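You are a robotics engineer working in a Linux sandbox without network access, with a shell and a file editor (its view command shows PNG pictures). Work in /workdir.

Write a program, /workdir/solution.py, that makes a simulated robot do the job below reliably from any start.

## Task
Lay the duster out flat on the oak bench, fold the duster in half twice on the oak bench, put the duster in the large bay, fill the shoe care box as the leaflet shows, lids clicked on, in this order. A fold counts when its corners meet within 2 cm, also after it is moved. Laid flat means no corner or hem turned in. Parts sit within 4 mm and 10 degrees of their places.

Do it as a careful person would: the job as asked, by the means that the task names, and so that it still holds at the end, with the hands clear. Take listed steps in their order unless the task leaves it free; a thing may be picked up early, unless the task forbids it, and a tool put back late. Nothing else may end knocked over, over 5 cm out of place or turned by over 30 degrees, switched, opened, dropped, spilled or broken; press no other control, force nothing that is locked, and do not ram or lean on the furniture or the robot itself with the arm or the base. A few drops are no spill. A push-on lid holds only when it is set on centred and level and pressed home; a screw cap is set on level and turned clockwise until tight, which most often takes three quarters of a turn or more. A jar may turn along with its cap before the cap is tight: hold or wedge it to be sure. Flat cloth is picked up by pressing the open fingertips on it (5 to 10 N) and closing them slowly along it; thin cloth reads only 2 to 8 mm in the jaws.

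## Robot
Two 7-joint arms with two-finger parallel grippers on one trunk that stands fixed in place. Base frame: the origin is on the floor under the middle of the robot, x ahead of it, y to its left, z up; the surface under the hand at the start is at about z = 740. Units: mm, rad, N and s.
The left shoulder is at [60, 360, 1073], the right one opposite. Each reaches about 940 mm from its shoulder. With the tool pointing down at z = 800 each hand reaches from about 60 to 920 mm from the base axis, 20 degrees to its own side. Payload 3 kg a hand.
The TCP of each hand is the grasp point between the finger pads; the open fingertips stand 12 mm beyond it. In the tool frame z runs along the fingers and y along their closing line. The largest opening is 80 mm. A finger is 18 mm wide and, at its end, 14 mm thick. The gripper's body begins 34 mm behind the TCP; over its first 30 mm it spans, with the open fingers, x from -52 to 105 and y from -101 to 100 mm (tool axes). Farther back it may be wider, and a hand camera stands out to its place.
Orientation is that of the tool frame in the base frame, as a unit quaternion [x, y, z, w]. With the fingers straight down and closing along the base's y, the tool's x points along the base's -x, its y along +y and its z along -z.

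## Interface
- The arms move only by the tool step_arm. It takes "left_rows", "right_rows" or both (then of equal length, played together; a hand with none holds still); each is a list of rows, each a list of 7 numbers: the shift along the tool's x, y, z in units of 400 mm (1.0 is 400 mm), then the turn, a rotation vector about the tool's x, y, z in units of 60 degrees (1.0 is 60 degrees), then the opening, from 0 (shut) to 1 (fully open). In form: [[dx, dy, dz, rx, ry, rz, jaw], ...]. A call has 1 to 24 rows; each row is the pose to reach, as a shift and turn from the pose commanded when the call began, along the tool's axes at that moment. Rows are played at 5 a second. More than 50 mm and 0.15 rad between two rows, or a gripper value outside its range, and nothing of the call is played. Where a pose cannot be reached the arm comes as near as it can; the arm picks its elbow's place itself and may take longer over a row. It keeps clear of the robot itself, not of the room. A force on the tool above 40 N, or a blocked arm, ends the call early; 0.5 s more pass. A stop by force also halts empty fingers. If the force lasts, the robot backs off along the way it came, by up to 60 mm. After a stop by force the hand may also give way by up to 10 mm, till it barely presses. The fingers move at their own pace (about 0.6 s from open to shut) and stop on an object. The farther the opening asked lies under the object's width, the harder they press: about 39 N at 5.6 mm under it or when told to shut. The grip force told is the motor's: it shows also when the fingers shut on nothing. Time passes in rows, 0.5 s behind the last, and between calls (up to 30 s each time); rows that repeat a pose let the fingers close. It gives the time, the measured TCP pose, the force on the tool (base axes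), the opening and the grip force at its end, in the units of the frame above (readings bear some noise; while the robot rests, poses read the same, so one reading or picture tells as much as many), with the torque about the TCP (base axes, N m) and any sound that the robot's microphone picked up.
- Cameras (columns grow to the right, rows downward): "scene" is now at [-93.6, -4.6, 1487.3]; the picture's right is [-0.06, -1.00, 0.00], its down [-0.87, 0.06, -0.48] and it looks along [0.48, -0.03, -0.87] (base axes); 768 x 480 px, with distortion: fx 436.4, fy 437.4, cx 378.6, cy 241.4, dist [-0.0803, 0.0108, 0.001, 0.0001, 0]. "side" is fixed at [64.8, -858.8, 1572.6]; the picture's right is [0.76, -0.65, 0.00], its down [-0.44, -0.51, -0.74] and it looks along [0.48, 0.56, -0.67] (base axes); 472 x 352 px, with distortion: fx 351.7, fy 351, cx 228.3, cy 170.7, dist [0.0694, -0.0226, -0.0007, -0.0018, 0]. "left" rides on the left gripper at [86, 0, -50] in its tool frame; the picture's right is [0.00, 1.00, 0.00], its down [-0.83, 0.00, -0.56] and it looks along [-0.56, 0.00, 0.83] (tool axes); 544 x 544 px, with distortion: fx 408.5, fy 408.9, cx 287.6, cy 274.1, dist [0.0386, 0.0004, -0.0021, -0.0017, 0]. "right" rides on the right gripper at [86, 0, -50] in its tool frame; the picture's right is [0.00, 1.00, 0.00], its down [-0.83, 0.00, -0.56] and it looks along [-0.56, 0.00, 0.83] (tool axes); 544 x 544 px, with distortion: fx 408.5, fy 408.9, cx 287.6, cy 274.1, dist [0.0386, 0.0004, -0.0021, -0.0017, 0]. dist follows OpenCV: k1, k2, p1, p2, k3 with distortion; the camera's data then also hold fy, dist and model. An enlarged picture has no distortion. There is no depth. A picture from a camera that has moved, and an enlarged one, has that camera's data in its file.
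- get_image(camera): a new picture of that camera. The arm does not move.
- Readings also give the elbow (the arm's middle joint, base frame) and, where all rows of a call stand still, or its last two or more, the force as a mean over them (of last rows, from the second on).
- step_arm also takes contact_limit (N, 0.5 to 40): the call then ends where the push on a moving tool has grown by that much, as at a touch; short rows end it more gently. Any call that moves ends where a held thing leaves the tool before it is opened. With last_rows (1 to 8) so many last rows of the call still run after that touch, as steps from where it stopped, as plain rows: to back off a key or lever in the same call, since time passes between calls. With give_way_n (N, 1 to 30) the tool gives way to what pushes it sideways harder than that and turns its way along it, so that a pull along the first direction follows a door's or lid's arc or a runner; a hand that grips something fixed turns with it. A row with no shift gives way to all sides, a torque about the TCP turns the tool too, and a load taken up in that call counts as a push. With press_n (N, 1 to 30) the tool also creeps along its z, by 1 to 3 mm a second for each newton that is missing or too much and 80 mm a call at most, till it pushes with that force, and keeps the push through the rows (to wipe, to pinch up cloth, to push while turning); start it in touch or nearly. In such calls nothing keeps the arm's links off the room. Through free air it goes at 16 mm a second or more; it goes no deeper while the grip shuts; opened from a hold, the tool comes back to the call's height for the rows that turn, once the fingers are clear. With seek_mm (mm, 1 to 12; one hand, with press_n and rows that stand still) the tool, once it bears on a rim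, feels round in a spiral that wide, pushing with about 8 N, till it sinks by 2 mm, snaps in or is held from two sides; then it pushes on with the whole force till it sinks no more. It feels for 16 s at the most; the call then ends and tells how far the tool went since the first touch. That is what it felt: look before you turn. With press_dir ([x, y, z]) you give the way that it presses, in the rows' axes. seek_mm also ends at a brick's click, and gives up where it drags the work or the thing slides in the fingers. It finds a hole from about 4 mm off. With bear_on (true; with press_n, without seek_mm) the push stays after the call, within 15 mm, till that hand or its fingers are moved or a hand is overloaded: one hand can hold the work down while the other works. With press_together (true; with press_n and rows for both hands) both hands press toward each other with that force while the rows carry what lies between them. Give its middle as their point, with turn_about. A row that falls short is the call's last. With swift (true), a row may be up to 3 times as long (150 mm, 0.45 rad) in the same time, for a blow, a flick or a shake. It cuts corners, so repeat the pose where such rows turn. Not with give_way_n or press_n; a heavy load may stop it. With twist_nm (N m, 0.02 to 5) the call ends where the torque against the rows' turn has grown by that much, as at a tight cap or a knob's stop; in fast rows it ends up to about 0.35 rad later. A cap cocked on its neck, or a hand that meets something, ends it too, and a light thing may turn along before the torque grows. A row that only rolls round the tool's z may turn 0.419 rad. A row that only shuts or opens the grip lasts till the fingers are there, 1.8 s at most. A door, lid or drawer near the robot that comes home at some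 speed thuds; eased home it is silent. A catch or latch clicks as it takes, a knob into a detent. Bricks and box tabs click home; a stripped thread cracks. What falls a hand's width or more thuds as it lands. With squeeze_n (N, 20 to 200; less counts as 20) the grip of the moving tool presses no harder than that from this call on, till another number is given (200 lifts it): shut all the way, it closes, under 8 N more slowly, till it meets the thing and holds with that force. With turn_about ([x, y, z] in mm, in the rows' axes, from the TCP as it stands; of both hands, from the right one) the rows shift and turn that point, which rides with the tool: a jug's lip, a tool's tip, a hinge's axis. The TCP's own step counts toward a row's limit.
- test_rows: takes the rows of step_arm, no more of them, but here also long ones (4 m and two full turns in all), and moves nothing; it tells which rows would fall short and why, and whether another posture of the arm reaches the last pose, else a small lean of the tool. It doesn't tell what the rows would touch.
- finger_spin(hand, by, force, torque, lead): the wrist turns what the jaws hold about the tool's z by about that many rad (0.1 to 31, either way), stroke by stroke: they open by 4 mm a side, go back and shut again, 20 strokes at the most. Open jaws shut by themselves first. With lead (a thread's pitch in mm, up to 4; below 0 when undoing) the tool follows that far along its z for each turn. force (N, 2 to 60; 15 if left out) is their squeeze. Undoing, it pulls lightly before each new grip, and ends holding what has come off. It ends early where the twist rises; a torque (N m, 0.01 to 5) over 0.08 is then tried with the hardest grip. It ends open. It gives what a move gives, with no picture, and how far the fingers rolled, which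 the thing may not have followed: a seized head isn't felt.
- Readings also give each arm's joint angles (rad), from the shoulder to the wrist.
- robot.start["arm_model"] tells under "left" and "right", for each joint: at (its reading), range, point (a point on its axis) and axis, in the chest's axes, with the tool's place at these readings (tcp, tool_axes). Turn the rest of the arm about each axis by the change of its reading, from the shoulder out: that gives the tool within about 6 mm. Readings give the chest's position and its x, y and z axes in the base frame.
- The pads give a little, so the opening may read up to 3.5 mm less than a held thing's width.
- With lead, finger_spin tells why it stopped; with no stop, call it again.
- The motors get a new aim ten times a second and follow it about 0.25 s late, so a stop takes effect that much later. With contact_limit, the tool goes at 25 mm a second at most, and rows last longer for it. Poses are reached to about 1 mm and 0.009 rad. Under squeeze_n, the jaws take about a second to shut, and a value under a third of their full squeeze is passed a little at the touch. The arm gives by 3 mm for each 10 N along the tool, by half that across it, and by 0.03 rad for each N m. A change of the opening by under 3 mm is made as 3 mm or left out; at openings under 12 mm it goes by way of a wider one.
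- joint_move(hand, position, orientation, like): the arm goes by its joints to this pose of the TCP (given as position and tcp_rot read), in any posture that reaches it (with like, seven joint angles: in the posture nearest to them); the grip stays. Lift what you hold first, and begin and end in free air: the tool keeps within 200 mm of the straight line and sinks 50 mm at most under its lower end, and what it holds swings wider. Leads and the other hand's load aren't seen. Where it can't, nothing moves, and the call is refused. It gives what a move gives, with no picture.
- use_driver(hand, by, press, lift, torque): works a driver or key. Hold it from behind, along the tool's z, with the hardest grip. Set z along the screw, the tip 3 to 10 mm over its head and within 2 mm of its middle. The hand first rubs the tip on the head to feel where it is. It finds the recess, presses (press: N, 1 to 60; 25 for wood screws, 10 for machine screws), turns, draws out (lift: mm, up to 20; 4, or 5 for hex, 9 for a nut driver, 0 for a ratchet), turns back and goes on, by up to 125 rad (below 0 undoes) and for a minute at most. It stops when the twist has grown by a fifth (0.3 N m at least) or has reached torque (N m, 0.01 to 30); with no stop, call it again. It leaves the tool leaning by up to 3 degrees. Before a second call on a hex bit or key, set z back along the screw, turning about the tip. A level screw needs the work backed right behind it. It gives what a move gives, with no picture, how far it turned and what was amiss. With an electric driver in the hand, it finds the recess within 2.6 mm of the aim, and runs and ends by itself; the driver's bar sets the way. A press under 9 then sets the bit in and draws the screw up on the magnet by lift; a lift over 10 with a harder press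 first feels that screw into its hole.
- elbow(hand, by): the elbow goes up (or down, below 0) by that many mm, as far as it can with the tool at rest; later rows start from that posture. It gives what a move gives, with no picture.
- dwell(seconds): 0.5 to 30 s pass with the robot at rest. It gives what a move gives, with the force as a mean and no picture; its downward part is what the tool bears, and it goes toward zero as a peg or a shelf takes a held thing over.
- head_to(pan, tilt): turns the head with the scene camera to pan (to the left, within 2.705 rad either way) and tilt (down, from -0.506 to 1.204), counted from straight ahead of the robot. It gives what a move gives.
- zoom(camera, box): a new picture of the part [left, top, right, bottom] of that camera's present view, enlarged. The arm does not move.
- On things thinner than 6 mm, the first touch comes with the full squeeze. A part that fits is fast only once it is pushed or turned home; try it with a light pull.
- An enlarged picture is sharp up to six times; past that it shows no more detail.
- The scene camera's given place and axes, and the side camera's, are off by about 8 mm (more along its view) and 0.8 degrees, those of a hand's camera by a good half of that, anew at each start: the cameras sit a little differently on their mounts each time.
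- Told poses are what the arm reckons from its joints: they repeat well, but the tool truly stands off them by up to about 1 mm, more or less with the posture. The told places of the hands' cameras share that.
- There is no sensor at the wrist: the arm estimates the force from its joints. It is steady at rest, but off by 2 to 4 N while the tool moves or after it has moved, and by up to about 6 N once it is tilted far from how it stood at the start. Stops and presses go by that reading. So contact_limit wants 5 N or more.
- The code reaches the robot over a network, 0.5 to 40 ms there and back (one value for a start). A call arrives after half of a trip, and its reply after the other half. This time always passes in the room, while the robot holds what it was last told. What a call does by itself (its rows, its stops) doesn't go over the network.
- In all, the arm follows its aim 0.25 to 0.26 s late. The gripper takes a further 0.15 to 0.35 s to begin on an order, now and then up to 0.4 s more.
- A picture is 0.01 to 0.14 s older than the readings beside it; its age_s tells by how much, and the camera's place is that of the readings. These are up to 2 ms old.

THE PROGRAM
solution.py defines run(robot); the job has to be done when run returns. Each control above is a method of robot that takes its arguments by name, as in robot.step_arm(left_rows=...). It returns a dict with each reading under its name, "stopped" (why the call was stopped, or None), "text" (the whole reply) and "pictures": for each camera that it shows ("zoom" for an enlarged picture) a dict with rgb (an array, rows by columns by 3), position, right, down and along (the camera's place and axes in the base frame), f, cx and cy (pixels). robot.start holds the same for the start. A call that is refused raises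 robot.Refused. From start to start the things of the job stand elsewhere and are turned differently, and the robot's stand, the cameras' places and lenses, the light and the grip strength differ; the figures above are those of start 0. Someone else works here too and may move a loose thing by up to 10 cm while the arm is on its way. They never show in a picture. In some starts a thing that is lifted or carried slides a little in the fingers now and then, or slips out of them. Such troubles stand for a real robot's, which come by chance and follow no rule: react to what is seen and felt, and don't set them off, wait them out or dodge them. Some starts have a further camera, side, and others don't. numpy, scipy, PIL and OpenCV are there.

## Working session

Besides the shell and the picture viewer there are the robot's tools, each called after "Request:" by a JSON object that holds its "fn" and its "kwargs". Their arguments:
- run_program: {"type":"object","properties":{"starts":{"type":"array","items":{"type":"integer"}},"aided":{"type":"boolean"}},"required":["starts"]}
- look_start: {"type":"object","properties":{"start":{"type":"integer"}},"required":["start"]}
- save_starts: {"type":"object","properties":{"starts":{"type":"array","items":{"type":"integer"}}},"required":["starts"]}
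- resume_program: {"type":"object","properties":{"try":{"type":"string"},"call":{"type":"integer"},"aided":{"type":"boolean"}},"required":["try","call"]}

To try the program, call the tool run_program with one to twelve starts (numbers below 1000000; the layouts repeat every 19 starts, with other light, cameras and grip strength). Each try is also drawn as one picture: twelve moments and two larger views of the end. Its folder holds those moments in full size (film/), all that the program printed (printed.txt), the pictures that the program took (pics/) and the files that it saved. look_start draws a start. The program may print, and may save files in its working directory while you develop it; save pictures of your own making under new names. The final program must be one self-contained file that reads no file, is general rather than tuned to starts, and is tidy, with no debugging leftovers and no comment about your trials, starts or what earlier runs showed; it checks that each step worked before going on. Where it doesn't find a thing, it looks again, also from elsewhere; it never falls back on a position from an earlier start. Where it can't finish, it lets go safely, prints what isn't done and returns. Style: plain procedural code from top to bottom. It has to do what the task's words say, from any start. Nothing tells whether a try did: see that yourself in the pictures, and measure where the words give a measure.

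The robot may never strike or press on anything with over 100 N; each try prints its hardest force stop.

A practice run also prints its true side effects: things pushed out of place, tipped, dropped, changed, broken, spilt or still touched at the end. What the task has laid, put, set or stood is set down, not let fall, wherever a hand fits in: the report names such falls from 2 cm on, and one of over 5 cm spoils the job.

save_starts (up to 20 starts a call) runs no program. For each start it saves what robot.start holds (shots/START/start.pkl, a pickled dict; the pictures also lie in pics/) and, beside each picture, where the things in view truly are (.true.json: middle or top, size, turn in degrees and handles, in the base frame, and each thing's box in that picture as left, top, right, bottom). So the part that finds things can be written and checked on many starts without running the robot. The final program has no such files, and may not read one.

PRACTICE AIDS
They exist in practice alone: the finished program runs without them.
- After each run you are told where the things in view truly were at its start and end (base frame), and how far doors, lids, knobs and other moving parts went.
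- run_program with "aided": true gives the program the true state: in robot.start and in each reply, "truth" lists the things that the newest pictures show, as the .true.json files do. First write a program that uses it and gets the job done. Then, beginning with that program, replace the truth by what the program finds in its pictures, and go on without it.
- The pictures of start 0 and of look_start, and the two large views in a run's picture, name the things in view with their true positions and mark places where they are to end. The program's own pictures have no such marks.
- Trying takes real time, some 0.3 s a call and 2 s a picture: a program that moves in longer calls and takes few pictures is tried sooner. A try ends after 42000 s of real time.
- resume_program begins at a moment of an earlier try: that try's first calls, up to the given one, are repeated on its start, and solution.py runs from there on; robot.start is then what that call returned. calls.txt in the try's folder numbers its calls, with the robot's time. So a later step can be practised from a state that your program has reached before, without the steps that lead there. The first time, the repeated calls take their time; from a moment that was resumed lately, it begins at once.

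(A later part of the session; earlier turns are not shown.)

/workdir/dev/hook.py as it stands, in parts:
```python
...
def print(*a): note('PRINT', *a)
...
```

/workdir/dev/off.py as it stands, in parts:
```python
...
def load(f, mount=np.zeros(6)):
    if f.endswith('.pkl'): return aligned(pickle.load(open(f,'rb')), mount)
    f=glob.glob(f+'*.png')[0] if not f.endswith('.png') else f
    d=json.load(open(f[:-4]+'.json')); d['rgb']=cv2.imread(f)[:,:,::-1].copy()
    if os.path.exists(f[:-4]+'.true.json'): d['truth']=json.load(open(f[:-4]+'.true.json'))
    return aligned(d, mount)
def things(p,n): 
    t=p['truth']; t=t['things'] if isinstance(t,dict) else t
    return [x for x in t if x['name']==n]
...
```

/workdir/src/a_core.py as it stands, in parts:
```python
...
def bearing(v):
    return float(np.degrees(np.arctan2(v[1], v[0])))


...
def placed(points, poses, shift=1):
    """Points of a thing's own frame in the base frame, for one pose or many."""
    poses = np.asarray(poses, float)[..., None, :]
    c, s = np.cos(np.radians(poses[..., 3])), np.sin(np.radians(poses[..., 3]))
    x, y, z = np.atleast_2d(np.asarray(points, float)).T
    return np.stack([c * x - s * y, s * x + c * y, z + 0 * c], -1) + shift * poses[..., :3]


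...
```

```bash
cd /workdir; python3 tmp/g2.py 070 -v; python3 tmp/g2.py 068 067 -v | cut -c1-330
```

```text
513 0 trouble the duster is not in sight | trouble something is in the way of the fingers | PRINT Stopped the duster does not lie flat
514 1 L[2,7,12] R[3,-7,0] | hang T[-8,-11,40],3[6,-18,37],2[12,-14,36],B[24,-25,44] | LAN:10 [-6,-2],[4,-2],[3,2] | pr6.7 | REG:8 [-6,0],[-1,-2],[1,2] | LAN:8 [-6,1],[-1,-2],[1,2] | S8 [-6,-2],[0,-2],[0,1] y206 | p3.4 | bay6 [0,2],[1,-3],[1,0]
515 2 L[-6,2,14] R[-9,0,0] | hang T[-5,-14,50],3[12,-16,36],2[15,-9,37],B[28,-21,50] | LAN:25 [-18,-7],[-1,-1],[3,7] | pr3.4 | REG:25 [-18,-7],[1,1],[3,6] | LAN:30 [-14,27],[0,5],[3,12] | S30 [-13,27],[-1,6],[3,12] y178 | p2.0 | bay19 [-12,-2],[-13,0],[2,10]
516 3 L[-2,5,11] R[-2,1,1] | hang T[-7,-19,50],3[8,-23,35],2[14,-16,35],B[27,-23,47] | LAN:20 [-16,-6],[-3,1],[1,4] | pr5.1 | REG:20 [-16,-4],[-1,2],[2,3] | LAN:21 [-16,-2],[-1,4],[3,4] | S19 [-15,-5],[-2,4],[1,4] y192 | p3.6 | bay8 [-3,-1],[0,2],[1,3]
517 4 L[0,8,14] R[-4,5,4] | hang T[-25,-12,51],3[-5,-16,34],2[5,-9,38],B[17,-23,53] | LAN:22 [-17,-9],[-5,-2],[1,4] | pr3.5 | REG:23 [-19,-4],[-9,1],[2,4] | LAN:36 [-8,35],[-10,2],[1,5] | S36 [-20,30],[-10,-2],[0,5] y200 | p4.9 | bay6 [-4,2],[-3,0],[0,3]
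518 5 L[2,10,13] R[-1,5,3] | hang T[-3,-8,44],3[15,-22,44],2[24,-19,45],B[33,-16,50] | LAN:12 [-5,2],[5,4],[5,0] | pr6.8 | REG:13 [-5,3],[6,3],[6,0] | LAN:13 [-4,4],[6,1],[5,-2] | S12 [-5,2],[5,3],[5,0] y199 | p5.4 | bay7 [-1,3],[2,2],[2,2]
519 6 L[-3,4,15] R[-4,2,1] | hang T[0,-14,61],3[20,-22,46],2[30,-16,52],B[40,-22,60] | LAN:21 [-17,-6],[-1,3],[0,6] | pr3.7 | REG:21 [-17,-5],[-4,3],[1,6] | LAN:14 [-10,0],[-9,-2],[1,6] | S14 [-11,0],[-10,-1],[1,6] y182 | p3.0 | bay9 [-4,1],[-4,3],[2,6]
520 7 L[-3,7,12] R[-4,0,1] | hang T[-6,-8,48],3[8,-12,34],2[12,-6,39],B[24,-20,53] | LAN:21 [-16,-6],[-10,-9],[2,5] | pr6.9 | REG:22 [-18,-4],[-16,-7],[2,5] | LAN:22 [-17,-6],[-15,-9],[2,4] | S21 [-18,-7],[-15,-10],[1,4] y182 | p3.3 | bay9 [-4,0],[-5,-3],[0,3]
522 8 L[-5,3,12] R[-9,2,0] | hang T[-7,-16,54],3[12,-22,39],2[13,-14,45],B[21,-22,52] | LAN:22 [-19,-7],[-1,0],[0,4] | pr3.7 | REG:22 [-19,-5],[-3,2],[0,5] | LAN:32 [-14,29],[-6,3],[0,8] | S32 [-15,29],[-5,3],[0,8] y182 | p1.9 | bay31 [-12,28],[-14,0],[0,7]
524 9 L[-3,4,13] R[-7,10,6] | hang T[8,-11,54],3[16,-14,43],2[37,-15,48],B[45,-14,56] | LAN:20 [-15,-5],[-2,6],[1,4] | pr3.8 | REG:19 [-16,-3],[-4,2],[2,3] | LAN:20 [-16,-4],[-3,1],[3,3] | S19 [-15,-7],[-4,0],[2,2] y192 | p3.0 | bay9 [-2,-1],[0,1],[2,1]
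525 10 L[5,8,13] R[3,-10,0] | hang T[-6,-12,43],3[12,-23,43],2[22,-8,42],B[34,-21,53] | LAN:23 [-6,1],[5,6],[11,16] | pr4.1 | REG:25 [-7,1],[8,7],[13,16] | LAN:31 [9,30],[-2,6],[16,11] | S31 [-11,29],[-1,5],[9,18] y206 | p1.6 | bay19 [-4,3],[-7,2],[7,15]
528 11 L[-1,6,13] R[-5,8,7] | hang T[-30,-13,51],3[-10,-20,34],2[1,-25,44],B[12,-22,46] | LAN:18 [-17,-7],[-6,-5],[-7,-9] | pr4.1 | REG:18 [-17,-4],[-4,-1],[-6,-5] | LAN:18 [-18,-2],[-5,1],[-6,-4] | S18 [-16,-8],[-5,-2],[-4,-7] y198 | p3.4 | bay9 [-5,-4],[-4,-2],[-2,-5]
475 0 L[-1,8,11] R[-3,1,1] | hang T[-20,-13,54],3[5,-15,36],2[3,-15,50],B[26,-25,56] | S20 [-18,-8],[-8,-5],[-6,-1] y184 | p4.1 | bay8 [-7,-2],[-6,-3],[-4,-2] | PRINT All done.
476 1 L[-5,3,13] R[-5,-2,1] | hang T[-8,-17,54],3[11,-20,38],2[16,-15,41],B[26,-22,47] | S26 [-20,-9],[-1,0],[2,4] y180 | p4.9 | bay21 [-15,-7],[-15,-8],[1,4] | PRINT All done.
477 2 L[0,11,12] R[-1,11,5] | hang T[-28,-2,58],3[-13,-19,47],2[19,-15,43],B[29,-6,47] | S25 [-11,15],[10,7],[7,-2] y179 | p2.2 | bay20 [-12,14],[-18,-3],[1,2] | PRINT All done.
478 3 L[3,27,13] R[10,6,5] | hang T[-34,17,50],3[-16,-11,45],2[19,8,32],B[30,13,46] | S29 [2,27],[14,24],[24,15] y176 | p2.2 | bay26 [2,26],[0,22],[17,18] | PRINT All done.
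479 4 L[3,11,14] R[2,-3,0] | hang T[-26,-4,49],3[-6,-18,47],2[8,-2,22],B[15,-16,49] | S34 [-1,2],[9,-4],[31,13] y180 | p2.2 | bay42 [-1,2],[-4,-7],[26,18] | PRINT All done.
480 5 L[4,13,13] R[1,-1,1] | hang T[-19,-11,50],3[-10,-21,44],2[-1,-10,41],B[13,-21,54] | S14 [-7,3],[-3,2],[6,7] y183 | p0.00 | p6.3 | bay67 [-6,4],[-55,-20],[3,9] | trouble a hand ran into something | trouble the right hand does not get where it should | trouble the right hand does not get where it should | trouble the right h
481 6 PRINT Stopped: the duster does not lie flat | PRINT Not done: laying the duster flat, folding it, putting it in the 
482 7 L[-2,6,11] R[-2,-2,1] | hang T[-8,-13,51],3[4,-20,38],2[14,-11,50],B[35,-19,55] | S15 [-15,-1],[-5,-3],[-7,0] y179 | p2.1 | bay15 [-13,-1],[-13,-5],[-3,1] | PRINT All done.
484 8 L[5,12,12] R[0,0,5] | hang T[-17,-9,43],3[-7,-21,41],2[1,-18,42],B[18,-28,52] | S12 [-6,2],[-5,-4],[2,2] y183 | p5.4 | bay9 [-2,1],[-3,-4],[0,-1] | PRINT All done.
486 9 L[2,10,12] R[-1,-2,1] | hang T[-8,-9,48],3[13,-8,33],2[21,-17,52],B[27,-21,56] | S21 [-18,-10],[-11,-10],[-11,-8] y179 | p0.00 | p0.00 | p3.7 | bay76 [-16,-7],[-64,-33],[-12,-6] | PRINT All done.
487 10 L[3,12,12] R[2,1,2] | hang T[4,-9,44],3[18,-22,46],2[21,-18,48],B[33,-25,61] | S7 [-1,3],[-3,-2],[2,0] y183 | p0.00 | p0.00 | p3.5 | bay20 [1,3],[-16,-7],[0,1] | PRINT All done.
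490 11 L[-1,6,13] R[-4,0,1] | hang T[-24,-11,52],3[-12,-17,36],2[4,-8,40],B[15,-17,47] | S15 [-14,6],[-6,-6],[-2,1] y179 | p4.3 | bay22 [-13,3],[-18,-8],[0,4] | PRINT All done.
456 0 L[-3,7,12] R[-1,-2,1] | hang T[-9,-14,59],3[11,-22,42],2[14,-12,42],B[22,-23,55] | S23 [-17,-8],[-5,0],[2,6] y182 | p3.9 | bay13 [-10,-1],[-4,2],[1,6]
457 1 L[6,9,12] R[5,-10,0] | hang T[-19,-16,44],3[-2,-19,37],2[2,-6,36],B[15,-19,45] | S19 [-9,-4],[-2,0],[4,9] y181 | p3.6 | bay11 [-2,-1],[1,2],[2,7]
458 2 L[2,10,12] R[-2,0,1] | hang T[-3,-6,40],3[16,-19,36],2[19,-11,41],B[27,-17,44] | S14 [-13,0],[0,-7],[0,-3] y177 | p2.1 | bay19 [-12,-1],[-16,-11],[0,-2]
459 3 L[3,5,13] R[-8,14,3] | hang T[-13,-19,53],3[9,-24,41],2[12,-17,42],B[27,-22,46] | S23 [-14,-9],[3,2],[3,6] y183 | p6.3 | bay13 [-8,-4],[-3,0],[1,5]
460 4 L[3,8,12] R[-3,0,2] | hang T[-18,-11,46],3[-7,-21,43],2[1,-14,41],B[12,-22,50] | S13 [-4,1],[6,4],[8,5] y179 | p3.8 | bay6 [-1,1],[2,3],[2,4]
461 5 L[-8,0,14] R[-11,2,0] | hang T[-7,-24,69],3[9,-26,54],2[15,-10,51],B[21,-18,54] | S30 [-16,-8],[10,5],[8,9] y184 | p0.00 | p0.00 | p0.00 | S33 [-16,-9],[14,4],[12,7] y85 | p0.00 | p0.00 | p0.00 | S33 [-16,-9],[14,4],[12,7] y85 | p0.00 | p0.00 | p0.00 | S33 [-16,-9],[14,4],[12,7] y85 | PRINT Stopped the folded duster could 
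462 6 L[-1,7,12] R[-3,4,5] | hang T[-7,-12,46],3[12,-22,39],2[18,-14,39],B[32,-24,51] | S17 [-10,-5],[-4,-1],[3,5] y181 | p0.00 | p0.00 | p0.00 | S17 [-10,-5],[-11,-3],[3,5] y66 | p0.00 | p0.00 | p0.00 | S17 [-10,-4],[-11,-3],[2,6] y68 | p0.00 | p0.00 | p0.00 | S18 [-10,-5],[-12,-4],[2,6] y69 | PRINT Stopped the folded duster co
463 7 L[1,6,12] R[0,-5,0] | hang T[-7,-14,47],3[8,-19,41],2[15,-6,40],B[30,-25,56] | S21 [-11,-6],[-6,-3],[3,9] y181 | p4.3 | PRINT Stopped the duster slipped or caught
465 8 L[3,13,15] R[0,2,2] | hang T[-10,-12,48],3[5,-26,46],2[21,-16,44],B[28,-21,53] | S14 [-6,2],[3,8],[6,9] y182 | p3.6 | bay8 [-1,3],[1,6],[4,7]
467 9 PRINT Stopped something is in the way of the fingers
468 10 L[7,13,13] R[1,1,2] | hang T[-13,-11,44],3[3,-19,41],2[12,-16,40],B[27,-29,59] | S14 [-6,-2],[-8,-8],[3,0] y181 | p1.0 | bay15 [-6,-2],[-9,-7],[3,1] | PRINT Stopped the duster does not lie inside the bay
471 11 L[-1,4,13] R[-3,-3,1] | hang T[-20,-10,44],3[-3,-8,30],2[3,-1,30],B[17,-17,43] | S21 [-14,-10],[-6,-6],[2,4] y179 | p5.2 | bay10 [-6,-3],[-2,-2],[1,3]
```

```bash
cd /workdir; cat > tmp/g4.py <<'EOF'
import re, glob, sys, json, numpy as np
rows=[]
for r in sys.argv[1:]:
  for d in sorted(glob.glob('/workdir/runs/%s_start*' % r)):
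    t=open(d+'/log.txt').read()
    m=re.search(r'M true-est (\S+)',t)
    if not m: continue
    f=re.findall(r'FOLD1 L(\[.*?\]) R(\[.*?\])',t[:m.start()])
    s=re.search(r'SPREAD (\d+)/\d+(\[\[.*?\]\])',t[m.end():]); h=re.search(r'hang \[T(\[.*?\]),3(\[.*?\]),2(\[.*?\]),B(\[.*?\])',t[m.end():])
    p=re.search(r'pinched \[\[left,(\[.*?\]),([\d.]+)\],\[right,(\[.*?\]),([\d.]+)',t[m.end():])
    if not (f and s and h and p): continue
    L,R=map(json.loads,f[-1]); S=np.array(json.loads(s.group(2))); H=np.array([json.loads(g) for g in h.groups()]); M=float(m.group(1))
    rows.append([int(d[-3:]),M,L[0],L[1],R[0],R[1],M+(L[0]+R[0])/4,H[0,2]-H[1,2],H[3,2]-H[2,2],H[1,2],H[2,2],*S[0,:2],*(S[1,:2]-S[2,:2]),*S[2,:2],int(s.group(1)),float(p.group(2)),float(p.group(4))])
rows=np.array(rows); np.save('/workdir/tmp/rows.npy',rows)
print('  st     M   Lx   Ly   Rx   Ry  top  dT   dB   z3   z2   Tx   Ty  B-2x B-2y  2x   2y  spr  oL   oR')
for r in rows[np.argsort(rows[:,6])]: print('%4d %5.1f %4d %4d %4d %4d %5.1f %3d %4d %4d %4d %4d %4d %4d %4d %4d %4d %4d %4.1f %4.1f'%tuple(r))
EOF
python3 tmp/g4.py 063 064 065 066 067 068 069 070
```

```text
  st     M   Lx   Ly   Rx   Ry  top  dT   dB   z3   z2   Tx   Ty  B-2x B-2y  2x   2y  spr  oL   oR
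 459  -0.8    3    5   -8   14  -2.1  12    4   41   42  -14   -9    0   -4    3    6   23  4.4  4.6
 442   3.4   -9    2  -10    4  -1.4  17   12   42   47  -25   -8   -5   -6    3    4   30  4.0  4.0
 476   1.2   -5    3   -5   -2  -1.3  16    6   38   41  -20   -9   -3   -4    2    4   26  4.6  4.6
 444   0.9   -2    6   -6    6  -1.1  10    7   38   44  -14   -6   -1    0   -1   -1   15  3.8  5.2
 522   2.4   -5    3   -9    2  -1.1  15    7   39   45  -19   -7   -1   -4    0    4   22  3.3  4.1
 449   0.2    1    7   -6    3  -1.0   4    4   47   53  -10    3    0   -4   -2   -9   18  3.7  4.1
 515   3.2   -6    2   -9    0  -0.5  14   13   36   37  -18   -7   -4   -8    3    7   25  4.8  4.4
 516   0.5   -2    5   -2    1  -0.5  15   12   35   35  -16   -6   -4   -3    1    4   20  4.0  4.9
 437   0.5    2   10   -6    7  -0.5  15   21   27   29  -19   -3  -12   -7    3    2   23  3.4  3.4
 498   0.1    0    9   -2    1  -0.4  18    7   32   47  -15   -7   -2    0   -6   -8   16  3.7  4.6
 456   0.6   -3    7   -1   -2  -0.4  17   13   42   42  -17   -8   -7   -6    2    6   23  3.9  4.7
 518  -0.5    2   10   -1    5  -0.2   0    5   44   45   -5    2    0    4    5    0   12  3.7  4.8
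 519   1.7   -3    4   -4    2  -0.1  15    8   46   52  -17   -6   -1   -3    0    6   21  4.0  4.6
 462   1.0   -1    7   -3    4   0.0   7   12   39   39  -10   -5   -7   -6    3    5   17  4.9  4.6
 446   2.5   -2    8   -8   11   0.0  14   18   36   44  -15    6  -14   -6   -3   -7   22  4.3  4.9
 475   1.2   -1    8   -3    1   0.2  18    6   36   50  -18   -8   -2   -4   -6   -1   20  3.7  4.1
 528   1.7   -1    6   -5    8   0.2  17    2   34   44  -17   -7    1    4   -7   -9   18  4.1  3.7
 438   1.1    1    7   -4   -1   0.4  11   10   33   33  -12   -5   -3   -6    2    2   16  3.4  3.6
 471   1.4   -1    4   -3   -3   0.4  14   13   30   30  -14  -10   -8  -10    2    4   21  4.2  4.4
 497   1.4    0    9   -4   -2   0.4  14   14   30   33  -14   -8   -4   -5    1    4   19  4.2  3.6
 490   1.7   -1    6   -4    0   0.4  16    7   36   40  -14    6   -4   -7   -2    1   15  3.9  4.1
 500   0.3    0    7    1   -3   0.6   4    9   38   39   -3    2   -6   -6    2    7    9  3.8  4.3
 418   0.2   -4   11    6    2   0.7   8   19   43   49   -8   15  -13   -6    4  -10   31  4.0  4.0
 430   1.2    1    8   -3    2   0.7  14   16   32   39  -17   -5  -14  -14    1    6   21  3.9  4.8
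 424   0.6    4   13   -2    5   1.1   4   10   45   45   -5   12   -1    1    3   -6   20  3.6  5.0
 520   3.0   -3    7   -4    0   1.2  14   14   34   39  -16   -6  -12  -14    2    5   21  4.2  3.9
 482   2.3   -2    6   -2   -2   1.3  13    5   38   50  -15   -1    2   -3   -7    0   15  4.2  4.6
 505   2.3    1    6   -4    1   1.5  16   11   33   41  -17   -6  -11  -13   -3   10   22  4.2  4.6
 495   0.6    4   11    0    2   1.6   4   11   42   40   -6   28   -3   -2    2  -12   42  3.0  5.3
 460   1.6    3    8   -3    0   1.6   3    9   43   41   -4    1   -2   -1    8    5   13  3.8  4.8
 427   1.9   -4   -5    4   -8   1.9 -15  -10   58   54   12    1    5    3    1   -7   24  4.3  5.8
 524   4.5   -3    4   -7   10   2.0  11    8   43   48  -15   -5   -3    2    1    4   20  4.2  4.6
 477   2.4    0   11   -1   11   2.1  11    4   47   43  -11   15    3    9    7   -2   25  3.8  4.9
 443   1.9    3    7   -2   -1   2.1   1   10   45   45   -4    0   -3   -2    4    6   10  4.1  4.8
 439   2.2    3    6   -3   -1   2.2   9    0   34   49  -12   -4    4   -1   -6   -1   13  3.6  4.8
 480   1.1    4   13    1   -1   2.4   6   13   44   41   -7    3   -9   -5    6    7   14  3.9  4.8
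 514   1.1    2    7    3   -7   2.4   3    8   37   36   -6   -2    1   -4    3    2   10  4.2  4.8
 486   2.1    2   10   -1   -2   2.4  15    4   33   52  -18  -10    0   -2  -11   -8   21  4.2  4.1
 499   1.9    4   10   -2   -1   2.4   1    8   44   42   -4    4   -1   -3    2    2    7  4.3  5.0
 517   3.4    0    8   -4    5   2.4  17   15   34   38  -17   -9   -6   -6    1    4   22  3.8  3.5
 452   2.4    3    9   -3    6   2.4   7    8   43   41   -7   -1   -5   -2    4    4   12  4.2  4.9
 420   1.9    2   13    0    2   2.4   8   13   37   36  -11   -1   -5   -4    3    2   14  3.8  3.8
 503   1.2    6   10   -1   -3   2.5   0    8   43   42   -4    4   -3   -3    2    2    7  4.0  5.0
 461   7.2   -8    0  -11    2   2.5  15    3   54   51  -16   -8    2   -4    8    9   30  4.3  4.2
 468   0.5    7   13    1    1   2.5   3   19   41   40   -6   -2  -11   -8    3    0   14  4.1  4.8
 457   0.1    6    9    5  -10   2.8   7    9   37   36   -9   -4   -6   -9    4    9   19  4.0  3.8
 479   1.6    3   11    2   -3   2.9   2   27   47   22   -1    2  -22  -17   31   13   34  3.7  4.4
 525   1.0    5    8    3  -10   3.0   0   11   43   42   -6    1   -6  -10   11   16   23  3.9  3.9
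 465   2.3    3   13    0    2   3.0   2    9   46   44   -6    2   -3   -1    6    9   14  4.0  4.8
 422   2.2    4   14    0    3   3.2   2   10   43   47   -3   10   -6   -4    1   -7   21  5.0  5.0
 509   2.3    3   13    1   -1   3.3   5    3   42   40  -10   32   -1   -3   -2   -6   41  4.0  5.0
 496   1.9    5   13    1    3   3.4  -3   15   45   30    4   36  -13  -10   28   25   38  3.8  4.1
 425   2.4    3   17    1    1   3.4   4    8   43   47   -7   15   -3   -5    5    4   18  4.3  4.4
 419   1.2    5   14    4   -4   3.5   7   15   42   37   -7   14  -10   -7    7  -11   32  4.8  4.8
 506   1.8    4   10    3   -2   3.5  -4   30   50   47    2    7  -15  -13    8    5   21  3.2  5.8
 423   2.4    4   11    1   -1   3.6   4   14   43   39   -6   -1   -9   -7    5    7   14  4.0  5.0
 458   3.7    2   10   -2    0   3.7   4    3   36   41  -13    0    0   -4    0   -3   14  4.4  4.6
 484   2.6    5   12    0    0   3.9   2   10   41   42   -6    2   -7   -6    2    2   12  4.3  4.1
 421   1.4    6   16    4   -2   3.9   5   14   43   38   -2    6  -11   -8   10    1   14  4.5  4.8
 487   2.8    3   12    2    1   4.0  -2   13   46   48   -1    3   -5   -2    2    0    7  4.1  5.1
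 463   5.0    1    6    0   -5   5.2   6   16   41   40  -11   -6   -9  -12    3    9   21  4.0  4.0
 441   3.8    9   -4    8   -2   8.1  -2  -18   55   49    1    2   18   10    0   -3   30  4.2  4.6
 478   5.0    3   27   10    6   8.2   5   14   45   32    2   27  -10    9   24   15   29  4.6  4.5
 494   7.8    4    9    0   -2   8.8   0   10   46   44   -1    4   -5   -6    6   10   12  3.3  4.8
```

```bash
cd /workdir; cat > tmp/g5.py <<'EOF'
import re, glob, sys, json, numpy as np
for r in sys.argv[1:]:
  for d in sorted(glob.glob('/workdir/runs/%s_start*' % r)):
    t=open(d+'/log.txt').read()
    F=re.findall(r'F (\w+) (\w+) top (\S+) bottom (\S+)',t)
    f=re.findall(r'FOLD1 L(\[.*?\]) R(\[.*?\])',t)
    c=re.findall(r'corner (left|right) \S+ true-est \[(.*)\]',t)
    if F and f: print(d[-3:], ' '.join(x[1].replace('c','') for x in c[:4]), '|', ' '.join('%s%s%s'%(a[1][0],a[2],a[3]) for a in F[:2]), '|', *f[0], *f[-1])
EOF
python3 tmp/g5.py 068 069 070; grep -n -A14 'OPEN 1' runs/070_start516/log.txt | cut -c1-200 | head -40
```

```text
475 1[4,-3,-1] 2[1,-2,6] 0[5,-5,1] 3[-2,1,-1] | l[20,6,17][38,7,2] r[27,-15,2][28,-14,1] | [-8,-1,11] [0,-3,1] [-1,8,11] [-3,1,1]
476 1[2,-1,-1] 2[2,-1,6] 0[0,-2,0] 3[-1,2,-1] | l[19,1,19][33,7,1] r[28,-22,2][26,-18,1] | [-2,-6,13] [2,-5,1] [-5,3,13] [-5,-2,1]
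477 1[1,-2,-1] 2[1,-1,7] 0[0,-2,1] 3[-2,4,-1] | l[16,9,18][38,9,3] r[16,-11,6][24,-14,1] | [-11,0,11] [-6,2,6] [0,11,12] [-1,11,5]
478 1[2,-1,-1] 2[3,-3,5] 0[2,-2,-1] 3[-1,-1,-1] | l[16,11,19][47,8,1] r[20,-9,6][26,-21,1] | [-28,4,13] [-5,11,5] [3,27,13] [10,6,5]
479 1[3,-1,-1] 2[2,-4,6] 0[3,-1,-1] 3[2,-1,-1] | l[15,14,19][36,10,1] r[27,-16,1][25,-19,1] | [-11,4,13] [3,2,0] [3,11,14] [2,-3,0]
480 1[5,-1,-1] 2[1,-3,4] 0[5,-3,-1] 3[0,0,-1] | l[18,11,17][40,7,1] r[36,-16,2][34,-17,1] | [-14,4,13] [2,1,1] [4,13,13] [1,-1,1]
482 1[4,-2,-1] 2[2,-3,6] 0[2,-3,0] 3[-1,0,-1] | l[18,5,20][36,7,2] r[27,-22,2][26,-20,1] | [-6,-1,11] [1,-2,1] [-2,6,11] [-2,-2,1]
484 1[3,-3,-1] 2[0,-4,5] 0[4,-5,-1] 3[0,2,-1] | l[14,12,18][36,6,1] r[27,-16,6][27,-16,1] | [-11,6,12] [0,0,5] [5,12,12] [0,0,5]
486 1[3,-5,-1] 2[0,-3,6] 0[1,-4,-1] 3[-2,0,-1] | l[17,9,18][35,6,1] r[28,-17,2][27,-17,1] | [-9,2,12] [1,-1,1] [2,10,12] [-1,-2,1]
487 1[1,1,-1] 2[3,-1,6] 0[0,0,-1] 3[1,4,-1] | l[16,15,18][37,13,1] r[30,-9,20][37,-12,1] | [-11,3,12] [0,2,2] [3,12,12] [2,1,2]
490 1[1,-4,-1] 2[1,-1,6] 0[-1,-5,-1] 3[0,2,-1] | l[18,4,19][34,4,1] r[28,-21,2][28,-18,1] | [-5,-1,13] [0,-3,1] [-1,6,13] [-4,0,1]
494 1[0,-1,-1] 2[0,-2,5] 0[-1,-3,-1] 3[0,2,-1] | l[14,15,18][35,11,1] r[33,-11,2][33,-11,1] | [-10,5,13] [2,0,0] [4,9,13] [0,-2,1]
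495 1[1,0,-1] 2[1,-2,5] 0[-1,-1,-1] 3[-1,0,-1] | l[14,14,18][36,12,1] r[31,-8,4][33,-10,1] | [-12,3,13] [-2,0,2] [4,11,13] [0,2,2]
496 1[3,-3,-1] 2[0,-2,6] 0[1,-5,0] 3[-2,0,-1] | l[12,11,19][36,6,3] r[18,-15,5][20,-16,1] | [-12,5,13] [-3,1,4] [5,13,13] [1,3,4]
497 1[3,-1,-1] 2[0,-4,6] 0[2,-3,-1] 3[-2,0,0] | l[16,10,17][34,9,1] r[30,-16,2][28,-14,1] | [-9,1,12] [3,-3,1] [0,9,12] [-4,-2,1]
498 1[0,-1,-1] 2[2,-3,5] 0[-1,-2,-1] 3[-1,1,-1] | l[15,14,18][34,13,1] r[35,-14,2][37,-11,1] | [-9,2,12] [-1,-3,1] [0,9,12] [-2,1,1]
499 1[4,-2,-1] 2[1,-4,6] 0[2,-3,-1] 3[1,-1,-1] | l[15,13,17][34,8,1] r[32,-16,2][30,-15,1] | [-11,4,12] [1,-1,1] [4,10,12] [-2,-1,1]
500 1[2,-2,-1] 2[1,-3,5] 0[2,-2,-1] 3[0,0,-1] | l[18,7,18][36,7,1] r[30,-16,3][28,-17,1] | [-7,0,12] [4,1,0] [0,7,12] [1,-3,0]
501 1[0,-1,-1] 2[1,-2,5] 0[0,-3,-1] 3[0,3,-1] | l[19,7,18][35,9,1] r[27,-20,1][28,-14,1] | [-7,-2,12] [-1,-7,0] [-3,6,12] [-7,2,0]
503 1[3,1,-1] 2[2,-3,7] 0[1,0,-1] 3[-1,-1,-1] | l[12,16,19][34,11,1] r[28,-15,2][26,-15,1] | [-10,6,13] [3,-1,0] [6,10,13] [-1,-3,0]
505 1[4,-4,-1] 2[0,-1,5] 0[2,-4,1] 3[-2,1,-1] | l[14,8,19][34,8,3] r[28,-18,2][30,-14,1] | [-7,0,11] [-1,-4,1] [1,6,11] [-4,1,1]
506 1[4,-3,-1] 2[-2,-2,7] 0[2,-3,1] 3[-3,1,-1] | l[13,12,18][34,9,3] r[29,-11,2][27,-15,1] | [-10,5,12] [3,4,0] [4,10,12] [3,-2,0]
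509 1[2,1,-1] 2[2,-4,5] 0[2,-1,-1] 3[1,-1,-1] | l[12,16,20][38,14,1] r[37,-12,3][39,-14,1] | [-13,4,14] [1,1,1] [3,13,14] [1,-1,1]
514 1[3,1,-1] 2[3,-4,5] 0[3,-2,-1] 3[0,-3,-1] | l[16,12,18][31,10,1] r[33,-12,1][30,-16,1] | [-7,2,12] [8,5,0] [2,7,12] [3,-7,0]
515 1[4,-2,-1] 2[1,-1,6] 0[1,-4,0] 3[0,1,-1] | l[17,0,20][32,6,1] r[27,-23,1][27,-13,1] | [-1,-5,14] [-1,-9,0] [-6,2,14] [-9,0,0]
516 1[1,-3,-1] 2[2,-2,6] 0[-1,-3,0] 3[-1,1,-1] | l[16,10,18][31,13,2] r[35,-9,2][36,-6,1] | [-5,-2,11] [-1,-3,1] [-2,5,11] [-2,1,1]
517 1[3,1,-1] 2[2,-3,6] 0[3,0,-1] 3[1,2,-1] | l[13,14,20][32,14,1] r[21,-19,6][26,-15,1] | [-7,1,14] [-5,-4,4] [0,8,14] [-4,5,4]
518 1[1,0,-1] 2[2,-5,6] 0[4,-1,-1] 3[0,-2,-1] | l[13,14,18][34,12,1] r[14,-19,4][17,-19,1] | [-10,2,13] [-3,0,3] [2,10,13] [-1,5,3]
519 1[0,-3,-1] 2[1,-2,4] 0[-1,-4,-1] 3[-1,1,-1] | l[18,3,21][33,5,1] r[25,-14,2][27,-10,1] | [-4,-2,15] [-2,-4,1] [-3,4,15] [-4,2,1]
520 1[5,-2,-1] 2[-1,-3,5] 0[2,-1,-1] 3[0,-2,-1] | l[19,7,17][35,9,1] r[28,-18,2][28,-15,1] | [-8,-2,13] [0,-4,1] [-3,7,12] [-4,0,1]
522 1[5,-3,-1] 2[2,-3,6] 0[4,2,-1] 3[0,-2,-1] | l[17,6,20][33,10,1] r[26,-22,1][28,-13,1] | [-3,-4,13] [-3,-9,0] [-5,3,12] [-9,2,0]
524 1[8,1,-1] 2[0,-3,4] 0[-5,3,16] 3[-1,4,-1] | l[11,14,22][31,18,8] r[16,-12,8][26,-5,1] | [-4,-3,13] [-10,-7,6] [-3,4,13] [-7,10,6]
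525 1[2,-4,-1] 2[0,-1,5] 1[0,-1,-1] 2[5,7,15] | l[16,12,18][34,7,1] r[31,-12,1][21,-17,1] | [-8,4,13] [10,3,0] [5,8,13] [3,-10,0]
528 1[4,0,-1] 2[0,-4,5] 0[3,-1,-1] 3[-2,0,-1] | l[14,11,20][33,13,1] r[14,-21,7][21,-18,1] | [-6,0,13] [-8,-4,6] [-1,6,13] [-5,8,7]
```

```bash
cd /workdir; cat > tmp/t4.py <<'EOF'
exec(open('/workdir/dev/off.py').read())
raw = lambda f: pickle.load(open(f,'rb'))
def tcp(p):
    R=np.array([p['right'],p['down'],p['along']],float).T
    C=np.array([[0,1,0],[-0.83,0,-0.56],[-0.56,0,0.83]]).T
    T=R@np.linalg.inv(C); return np.array(p['position'])-T@[86,0,-50], T
for d in sorted(sum([glob.glob('runs/%s_start*'%r) for r in sys.argv[1:]],[])):
    t=open(d+'/log.txt').read()
    m=re.search(r'(\d+)\|\d+ F open left',t)
    if not m: continue
    n=int(m.group(1)); fs=[f for f in sorted(glob.glob(d+'/my_*[lr].pkl')) if int(f[-8:-5])<=n+1][-6:]
    P=[raw(f) for f in fs]; C=[np.array(things(p,'duster')[0]['own_corners'],float) for p in P]
    pm=re.findall(r'pinched \[\[left,(\[.*?\]),([\d.]+)\],\[right,(\[.*?\]),([\d.]+)',t[:m.start()])[-1]
    gl,gr=np.array(json.loads(pm[0])),np.array(json.loads(pm[2]))
    way=bearing(C[0][1]-C[0][2])-90; R=lambda v: placed(v,[0,0,0,-way])[0]
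    f=re.findall(r'FOLD1 L(\[.*?\]) R(\[.*?\])',t)[-1]
    s=lambda v:'[%3d %3d %3d]'%tuple(np.round(v))
    print(d[-3:],'way%3d'%way,'pinch y %3.0f %3.0f'%(R(C[0][1]-gl)[1],R(C[0][2]-gr)[1]),pm[1],pm[3],'mid',s(R(C[2][1]-tcp(P[2])[0])),s(R(C[3][2]-tcp(P[3])[0])),'far yaw %4.1f'%(bearing(C[2][0]-C[2][3])-90-way),'shift %3.0f'%R((C[2][0]+C[2][3]-C[0][0]-C[0][3])/2)[1],'open',s(R(C[4][1]-tcp(P[4])[0])),s(R(C[5][2]-tcp(P[5])[0])),*f)
EOF
python3 tmp/t4.py 068 069 070
```

```text
475 way  0 pinch y  12 -18 2.4 2.0 mid [  1   3 -15] [ -2  -7   8] far yaw  0.6 shift   1 open [ -7   4  -4] [ -2 -16 -20] [-1,8,11] [-3,1,1]
476 way  0 pinch y  15 -16 2.3 1.9 mid [ -2  12 -14] [  1  -9   3] far yaw -1.2 shift  -5 open [-10   0  -2] [  0 -21 -18] [-5,3,13] [-5,-2,1]
477 way  1 pinch y  13 -16 2.4 1.8 mid [ -1  10 -14] [  0  -8  -1] far yaw  0.2 shift   4 open [-13   7  -1] [-13 -10 -14] [0,11,12] [-1,11,5]
478 way  1 pinch y  15 -18 2.4 1.9 mid [  0  14 -14] [  1 -13  -2] far yaw -2.4 shift   0 open [-11  12  -2] [ -8 -10 -15] [3,27,13] [10,6,5]
479 way  0 pinch y  14 -19 2.2 2.0 mid [  0  15 -13] [  1 -11   9] far yaw -0.0 shift   0 open [-13  15  -2] [  0 -16 -20] [3,11,14] [2,-3,0]
480 way  0 pinch y  15 -20 2.4 1.8 mid [  2  14 -14] [  2 -18  -9] far yaw -1.4 shift  -1 open [ -9  12  -3] [  8 -17 -18] [4,13,13] [1,-1,1]
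482 way -1 pinch y  13 -18 2.4 3.5 mid [  2   8 -16] [  0 -14   1] far yaw -1.4 shift  -1 open [ -8   6   0] [ -1 -22 -19] [-2,6,11] [-2,-2,1]
484 way -1 pinch y  13 -19 2.4 1.9 mid [  2  11 -13] [ -1  -8   1] far yaw -0.4 shift  -4 open [-12  12  -3] [  0 -16 -15] [5,12,12] [0,0,5]
486 way -1 pinch y  10 -17 2.4 1.9 mid [  0   8 -13] [ -1  -7   2] far yaw  0.4 shift   0 open [-11   8  -3] [  0 -17 -19] [2,10,12] [-1,-2,1]
487 way  0 pinch y  17 -17 2.4 1.9 mid [ -1  17 -13] [  1  -7  -2] far yaw -0.8 shift   3 open [-13  16  -4] [  4  -9  -1] [3,12,12] [2,1,2]
490 way  0 pinch y  12 -17 2.4 1.9 mid [ -2  12 -11] [ -1  -9   5] far yaw  0.8 shift   1 open [-11   5   0] [  0 -19 -18] [-1,6,13] [-4,0,1]
494 way  0 pinch y  14 -18 2.4 4.2 mid [ -2  14 -14] [  1 -11   4] far yaw -1.6 shift  -1 open [-16  15  -3] [  6 -11 -20] [4,9,13] [0,-2,1]
495 way  0 pinch y  14 -17 2.6 2.0 mid [ -1  14 -13] [  0 -11  -3] far yaw  0.6 shift   4 open [-16  15  -2] [  5  -7 -17] [4,11,13] [0,2,2]
496 way  0 pinch y  12 -17 2.3 1.6 mid [  0   9 -13] [ -1 -10   1] far yaw  0.4 shift   2 open [-16  10  -1] [-11 -15 -15] [5,13,13] [1,3,4]
497 way  0 pinch y  14 -19 2.4 1.8 mid [  1  10 -14] [ -1  -9   7] far yaw -0.4 shift  -2 open [-11  10  -4] [  1 -17 -19] [0,9,12] [-4,-2,1]
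498 way  0 pinch y  13 -18 2.3 1.8 mid [ -1  12 -12] [  1 -15  -4] far yaw -0.6 shift   1 open [-14  13  -2] [  8 -14 -18] [0,9,12] [-2,1,1]
499 way  0 pinch y  12 -20 2.5 1.9 mid [  1  12 -14] [  0  -9   9] far yaw  0.6 shift  -0 open [-11  12  -4] [  3 -17 -18] [4,10,12] [-2,-1,1]
500 way  0 pinch y  13 -18 2.4 3.0 mid [ -1   9 -17] [  0 -14   2] far yaw -1.8 shift   1 open [-10   9  -4] [  3 -16 -19] [0,7,12] [1,-3,0]
501 way  0 pinch y  15 -18 2.4 1.8 mid [ -1  14 -13] [  0 -10   4] far yaw -0.0 shift  -1 open [-10   7  -3] [  0 -19 -20] [-3,6,12] [-7,2,0]
503 way  0 pinch y  16 -19 2.5 1.9 mid [  0  17 -12] [  1  -9   8] far yaw -0.4 shift  -2 open [-16  17  -1] [  1 -16 -20] [6,10,13] [-1,-3,0]
505 way  0 pinch y  11 -17 2.3 1.9 mid [ -1   8 -14] [ -1  -9   1] far yaw -0.4 shift  -1 open [-14   6  -1] [ -1 -17 -19] [1,6,11] [-4,1,1]
506 way  0 pinch y  13 -18 2.6 1.9 mid [  1   9 -13] [ -1  -3   7] far yaw  0.8 shift   3 open [-13  10  -2] [ -1 -11 -18] [4,10,12] [3,-2,0]
509 way  0 pinch y  17 -19 2.4 1.9 mid [  0  19 -13] [  1 -18  -2] far yaw  0.4 shift   5 open [-16  18  -1] [ 11 -13 -18] [3,13,14] [1,-1,1]
514 way  0 pinch y  16 -20 2.3 2.1 mid [  1  15 -14] [  1 -16  -3] far yaw  0.6 shift  -0 open [-10  14  -2] [  6 -13 -19] [2,7,12] [3,-7,0]
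515 way  0 pinch y  14 -16 2.4 2.0 mid [ -1  11 -13] [ -1 -10   3] far yaw -0.4 shift  -1 open [-12  -3  -1] [ -3 -23 -20] [-6,2,14] [-9,0,0]
516 way  2 pinch y  13 -17 2.5 1.7 mid [ -2   9 -14] [  0 -10  -3] far yaw  0.6 shift   6 open [-13   9  -3] [  7  -9 -18] [-2,5,11] [-2,1,1]
517 way -1 pinch y  16 -20 2.4 3.5 mid [ -1  17 -13] [  1 -17   5] far yaw  0.4 shift   4 open [-16  15   0] [ -5 -21 -12] [0,8,14] [-4,5,4]
518 way  0 pinch y  16 -21 2.4 1.7 mid [ -1  16 -13] [  0 -18  -2] far yaw  0.2 shift   3 open [-14  16  -4] [-12 -20 -17] [2,10,13] [-1,5,3]
519 way -2 pinch y  12 -18 2.4 3.6 mid [ -2   4 -15] [  0  -7   4] far yaw  0.3 shift   3 open [-12   2  -1] [ -2 -12 -18] [-3,4,15] [-4,2,1]
520 way -1 pinch y  12 -19 2.4 1.8 mid [  2   7 -17] [ -1 -13   4] far yaw  1.2 shift   1 open [ -9   6  -4] [ -1 -18 -19] [-3,7,12] [-4,0,1]
522 way -1 pinch y  12 -19 2.2 1.9 mid [  1  12 -12] [  1 -12   3] far yaw -0.0 shift   0 open [-11   6   0] [ -1 -23 -19] [-5,3,12] [-9,2,0]
524 way  0 pinch y  15 -19 2.3 1.9 mid [  1  11 -13] [  0  -8   2] far yaw  3.1 shift   8 open [-17  11   1] [-12 -13 -13] [-3,4,13] [-7,10,6]
525 way  0 pinch y  15  -8 2.3 1.8 mid [ -1  11 -14] [ -1  -2  10] far yaw -2.6 shift  -0 open [-13  11  -3] [  2 -10 -19] [5,8,13] [3,-10,0]
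528 way -1 pinch y  15 -21 2.4 2.0 mid [  1  14 -13] [  1 -17  -9] far yaw  0.4 shift   3 open [-13  13  -1] [-13 -21 -13] [-1,6,13] [-5,8,7]
```

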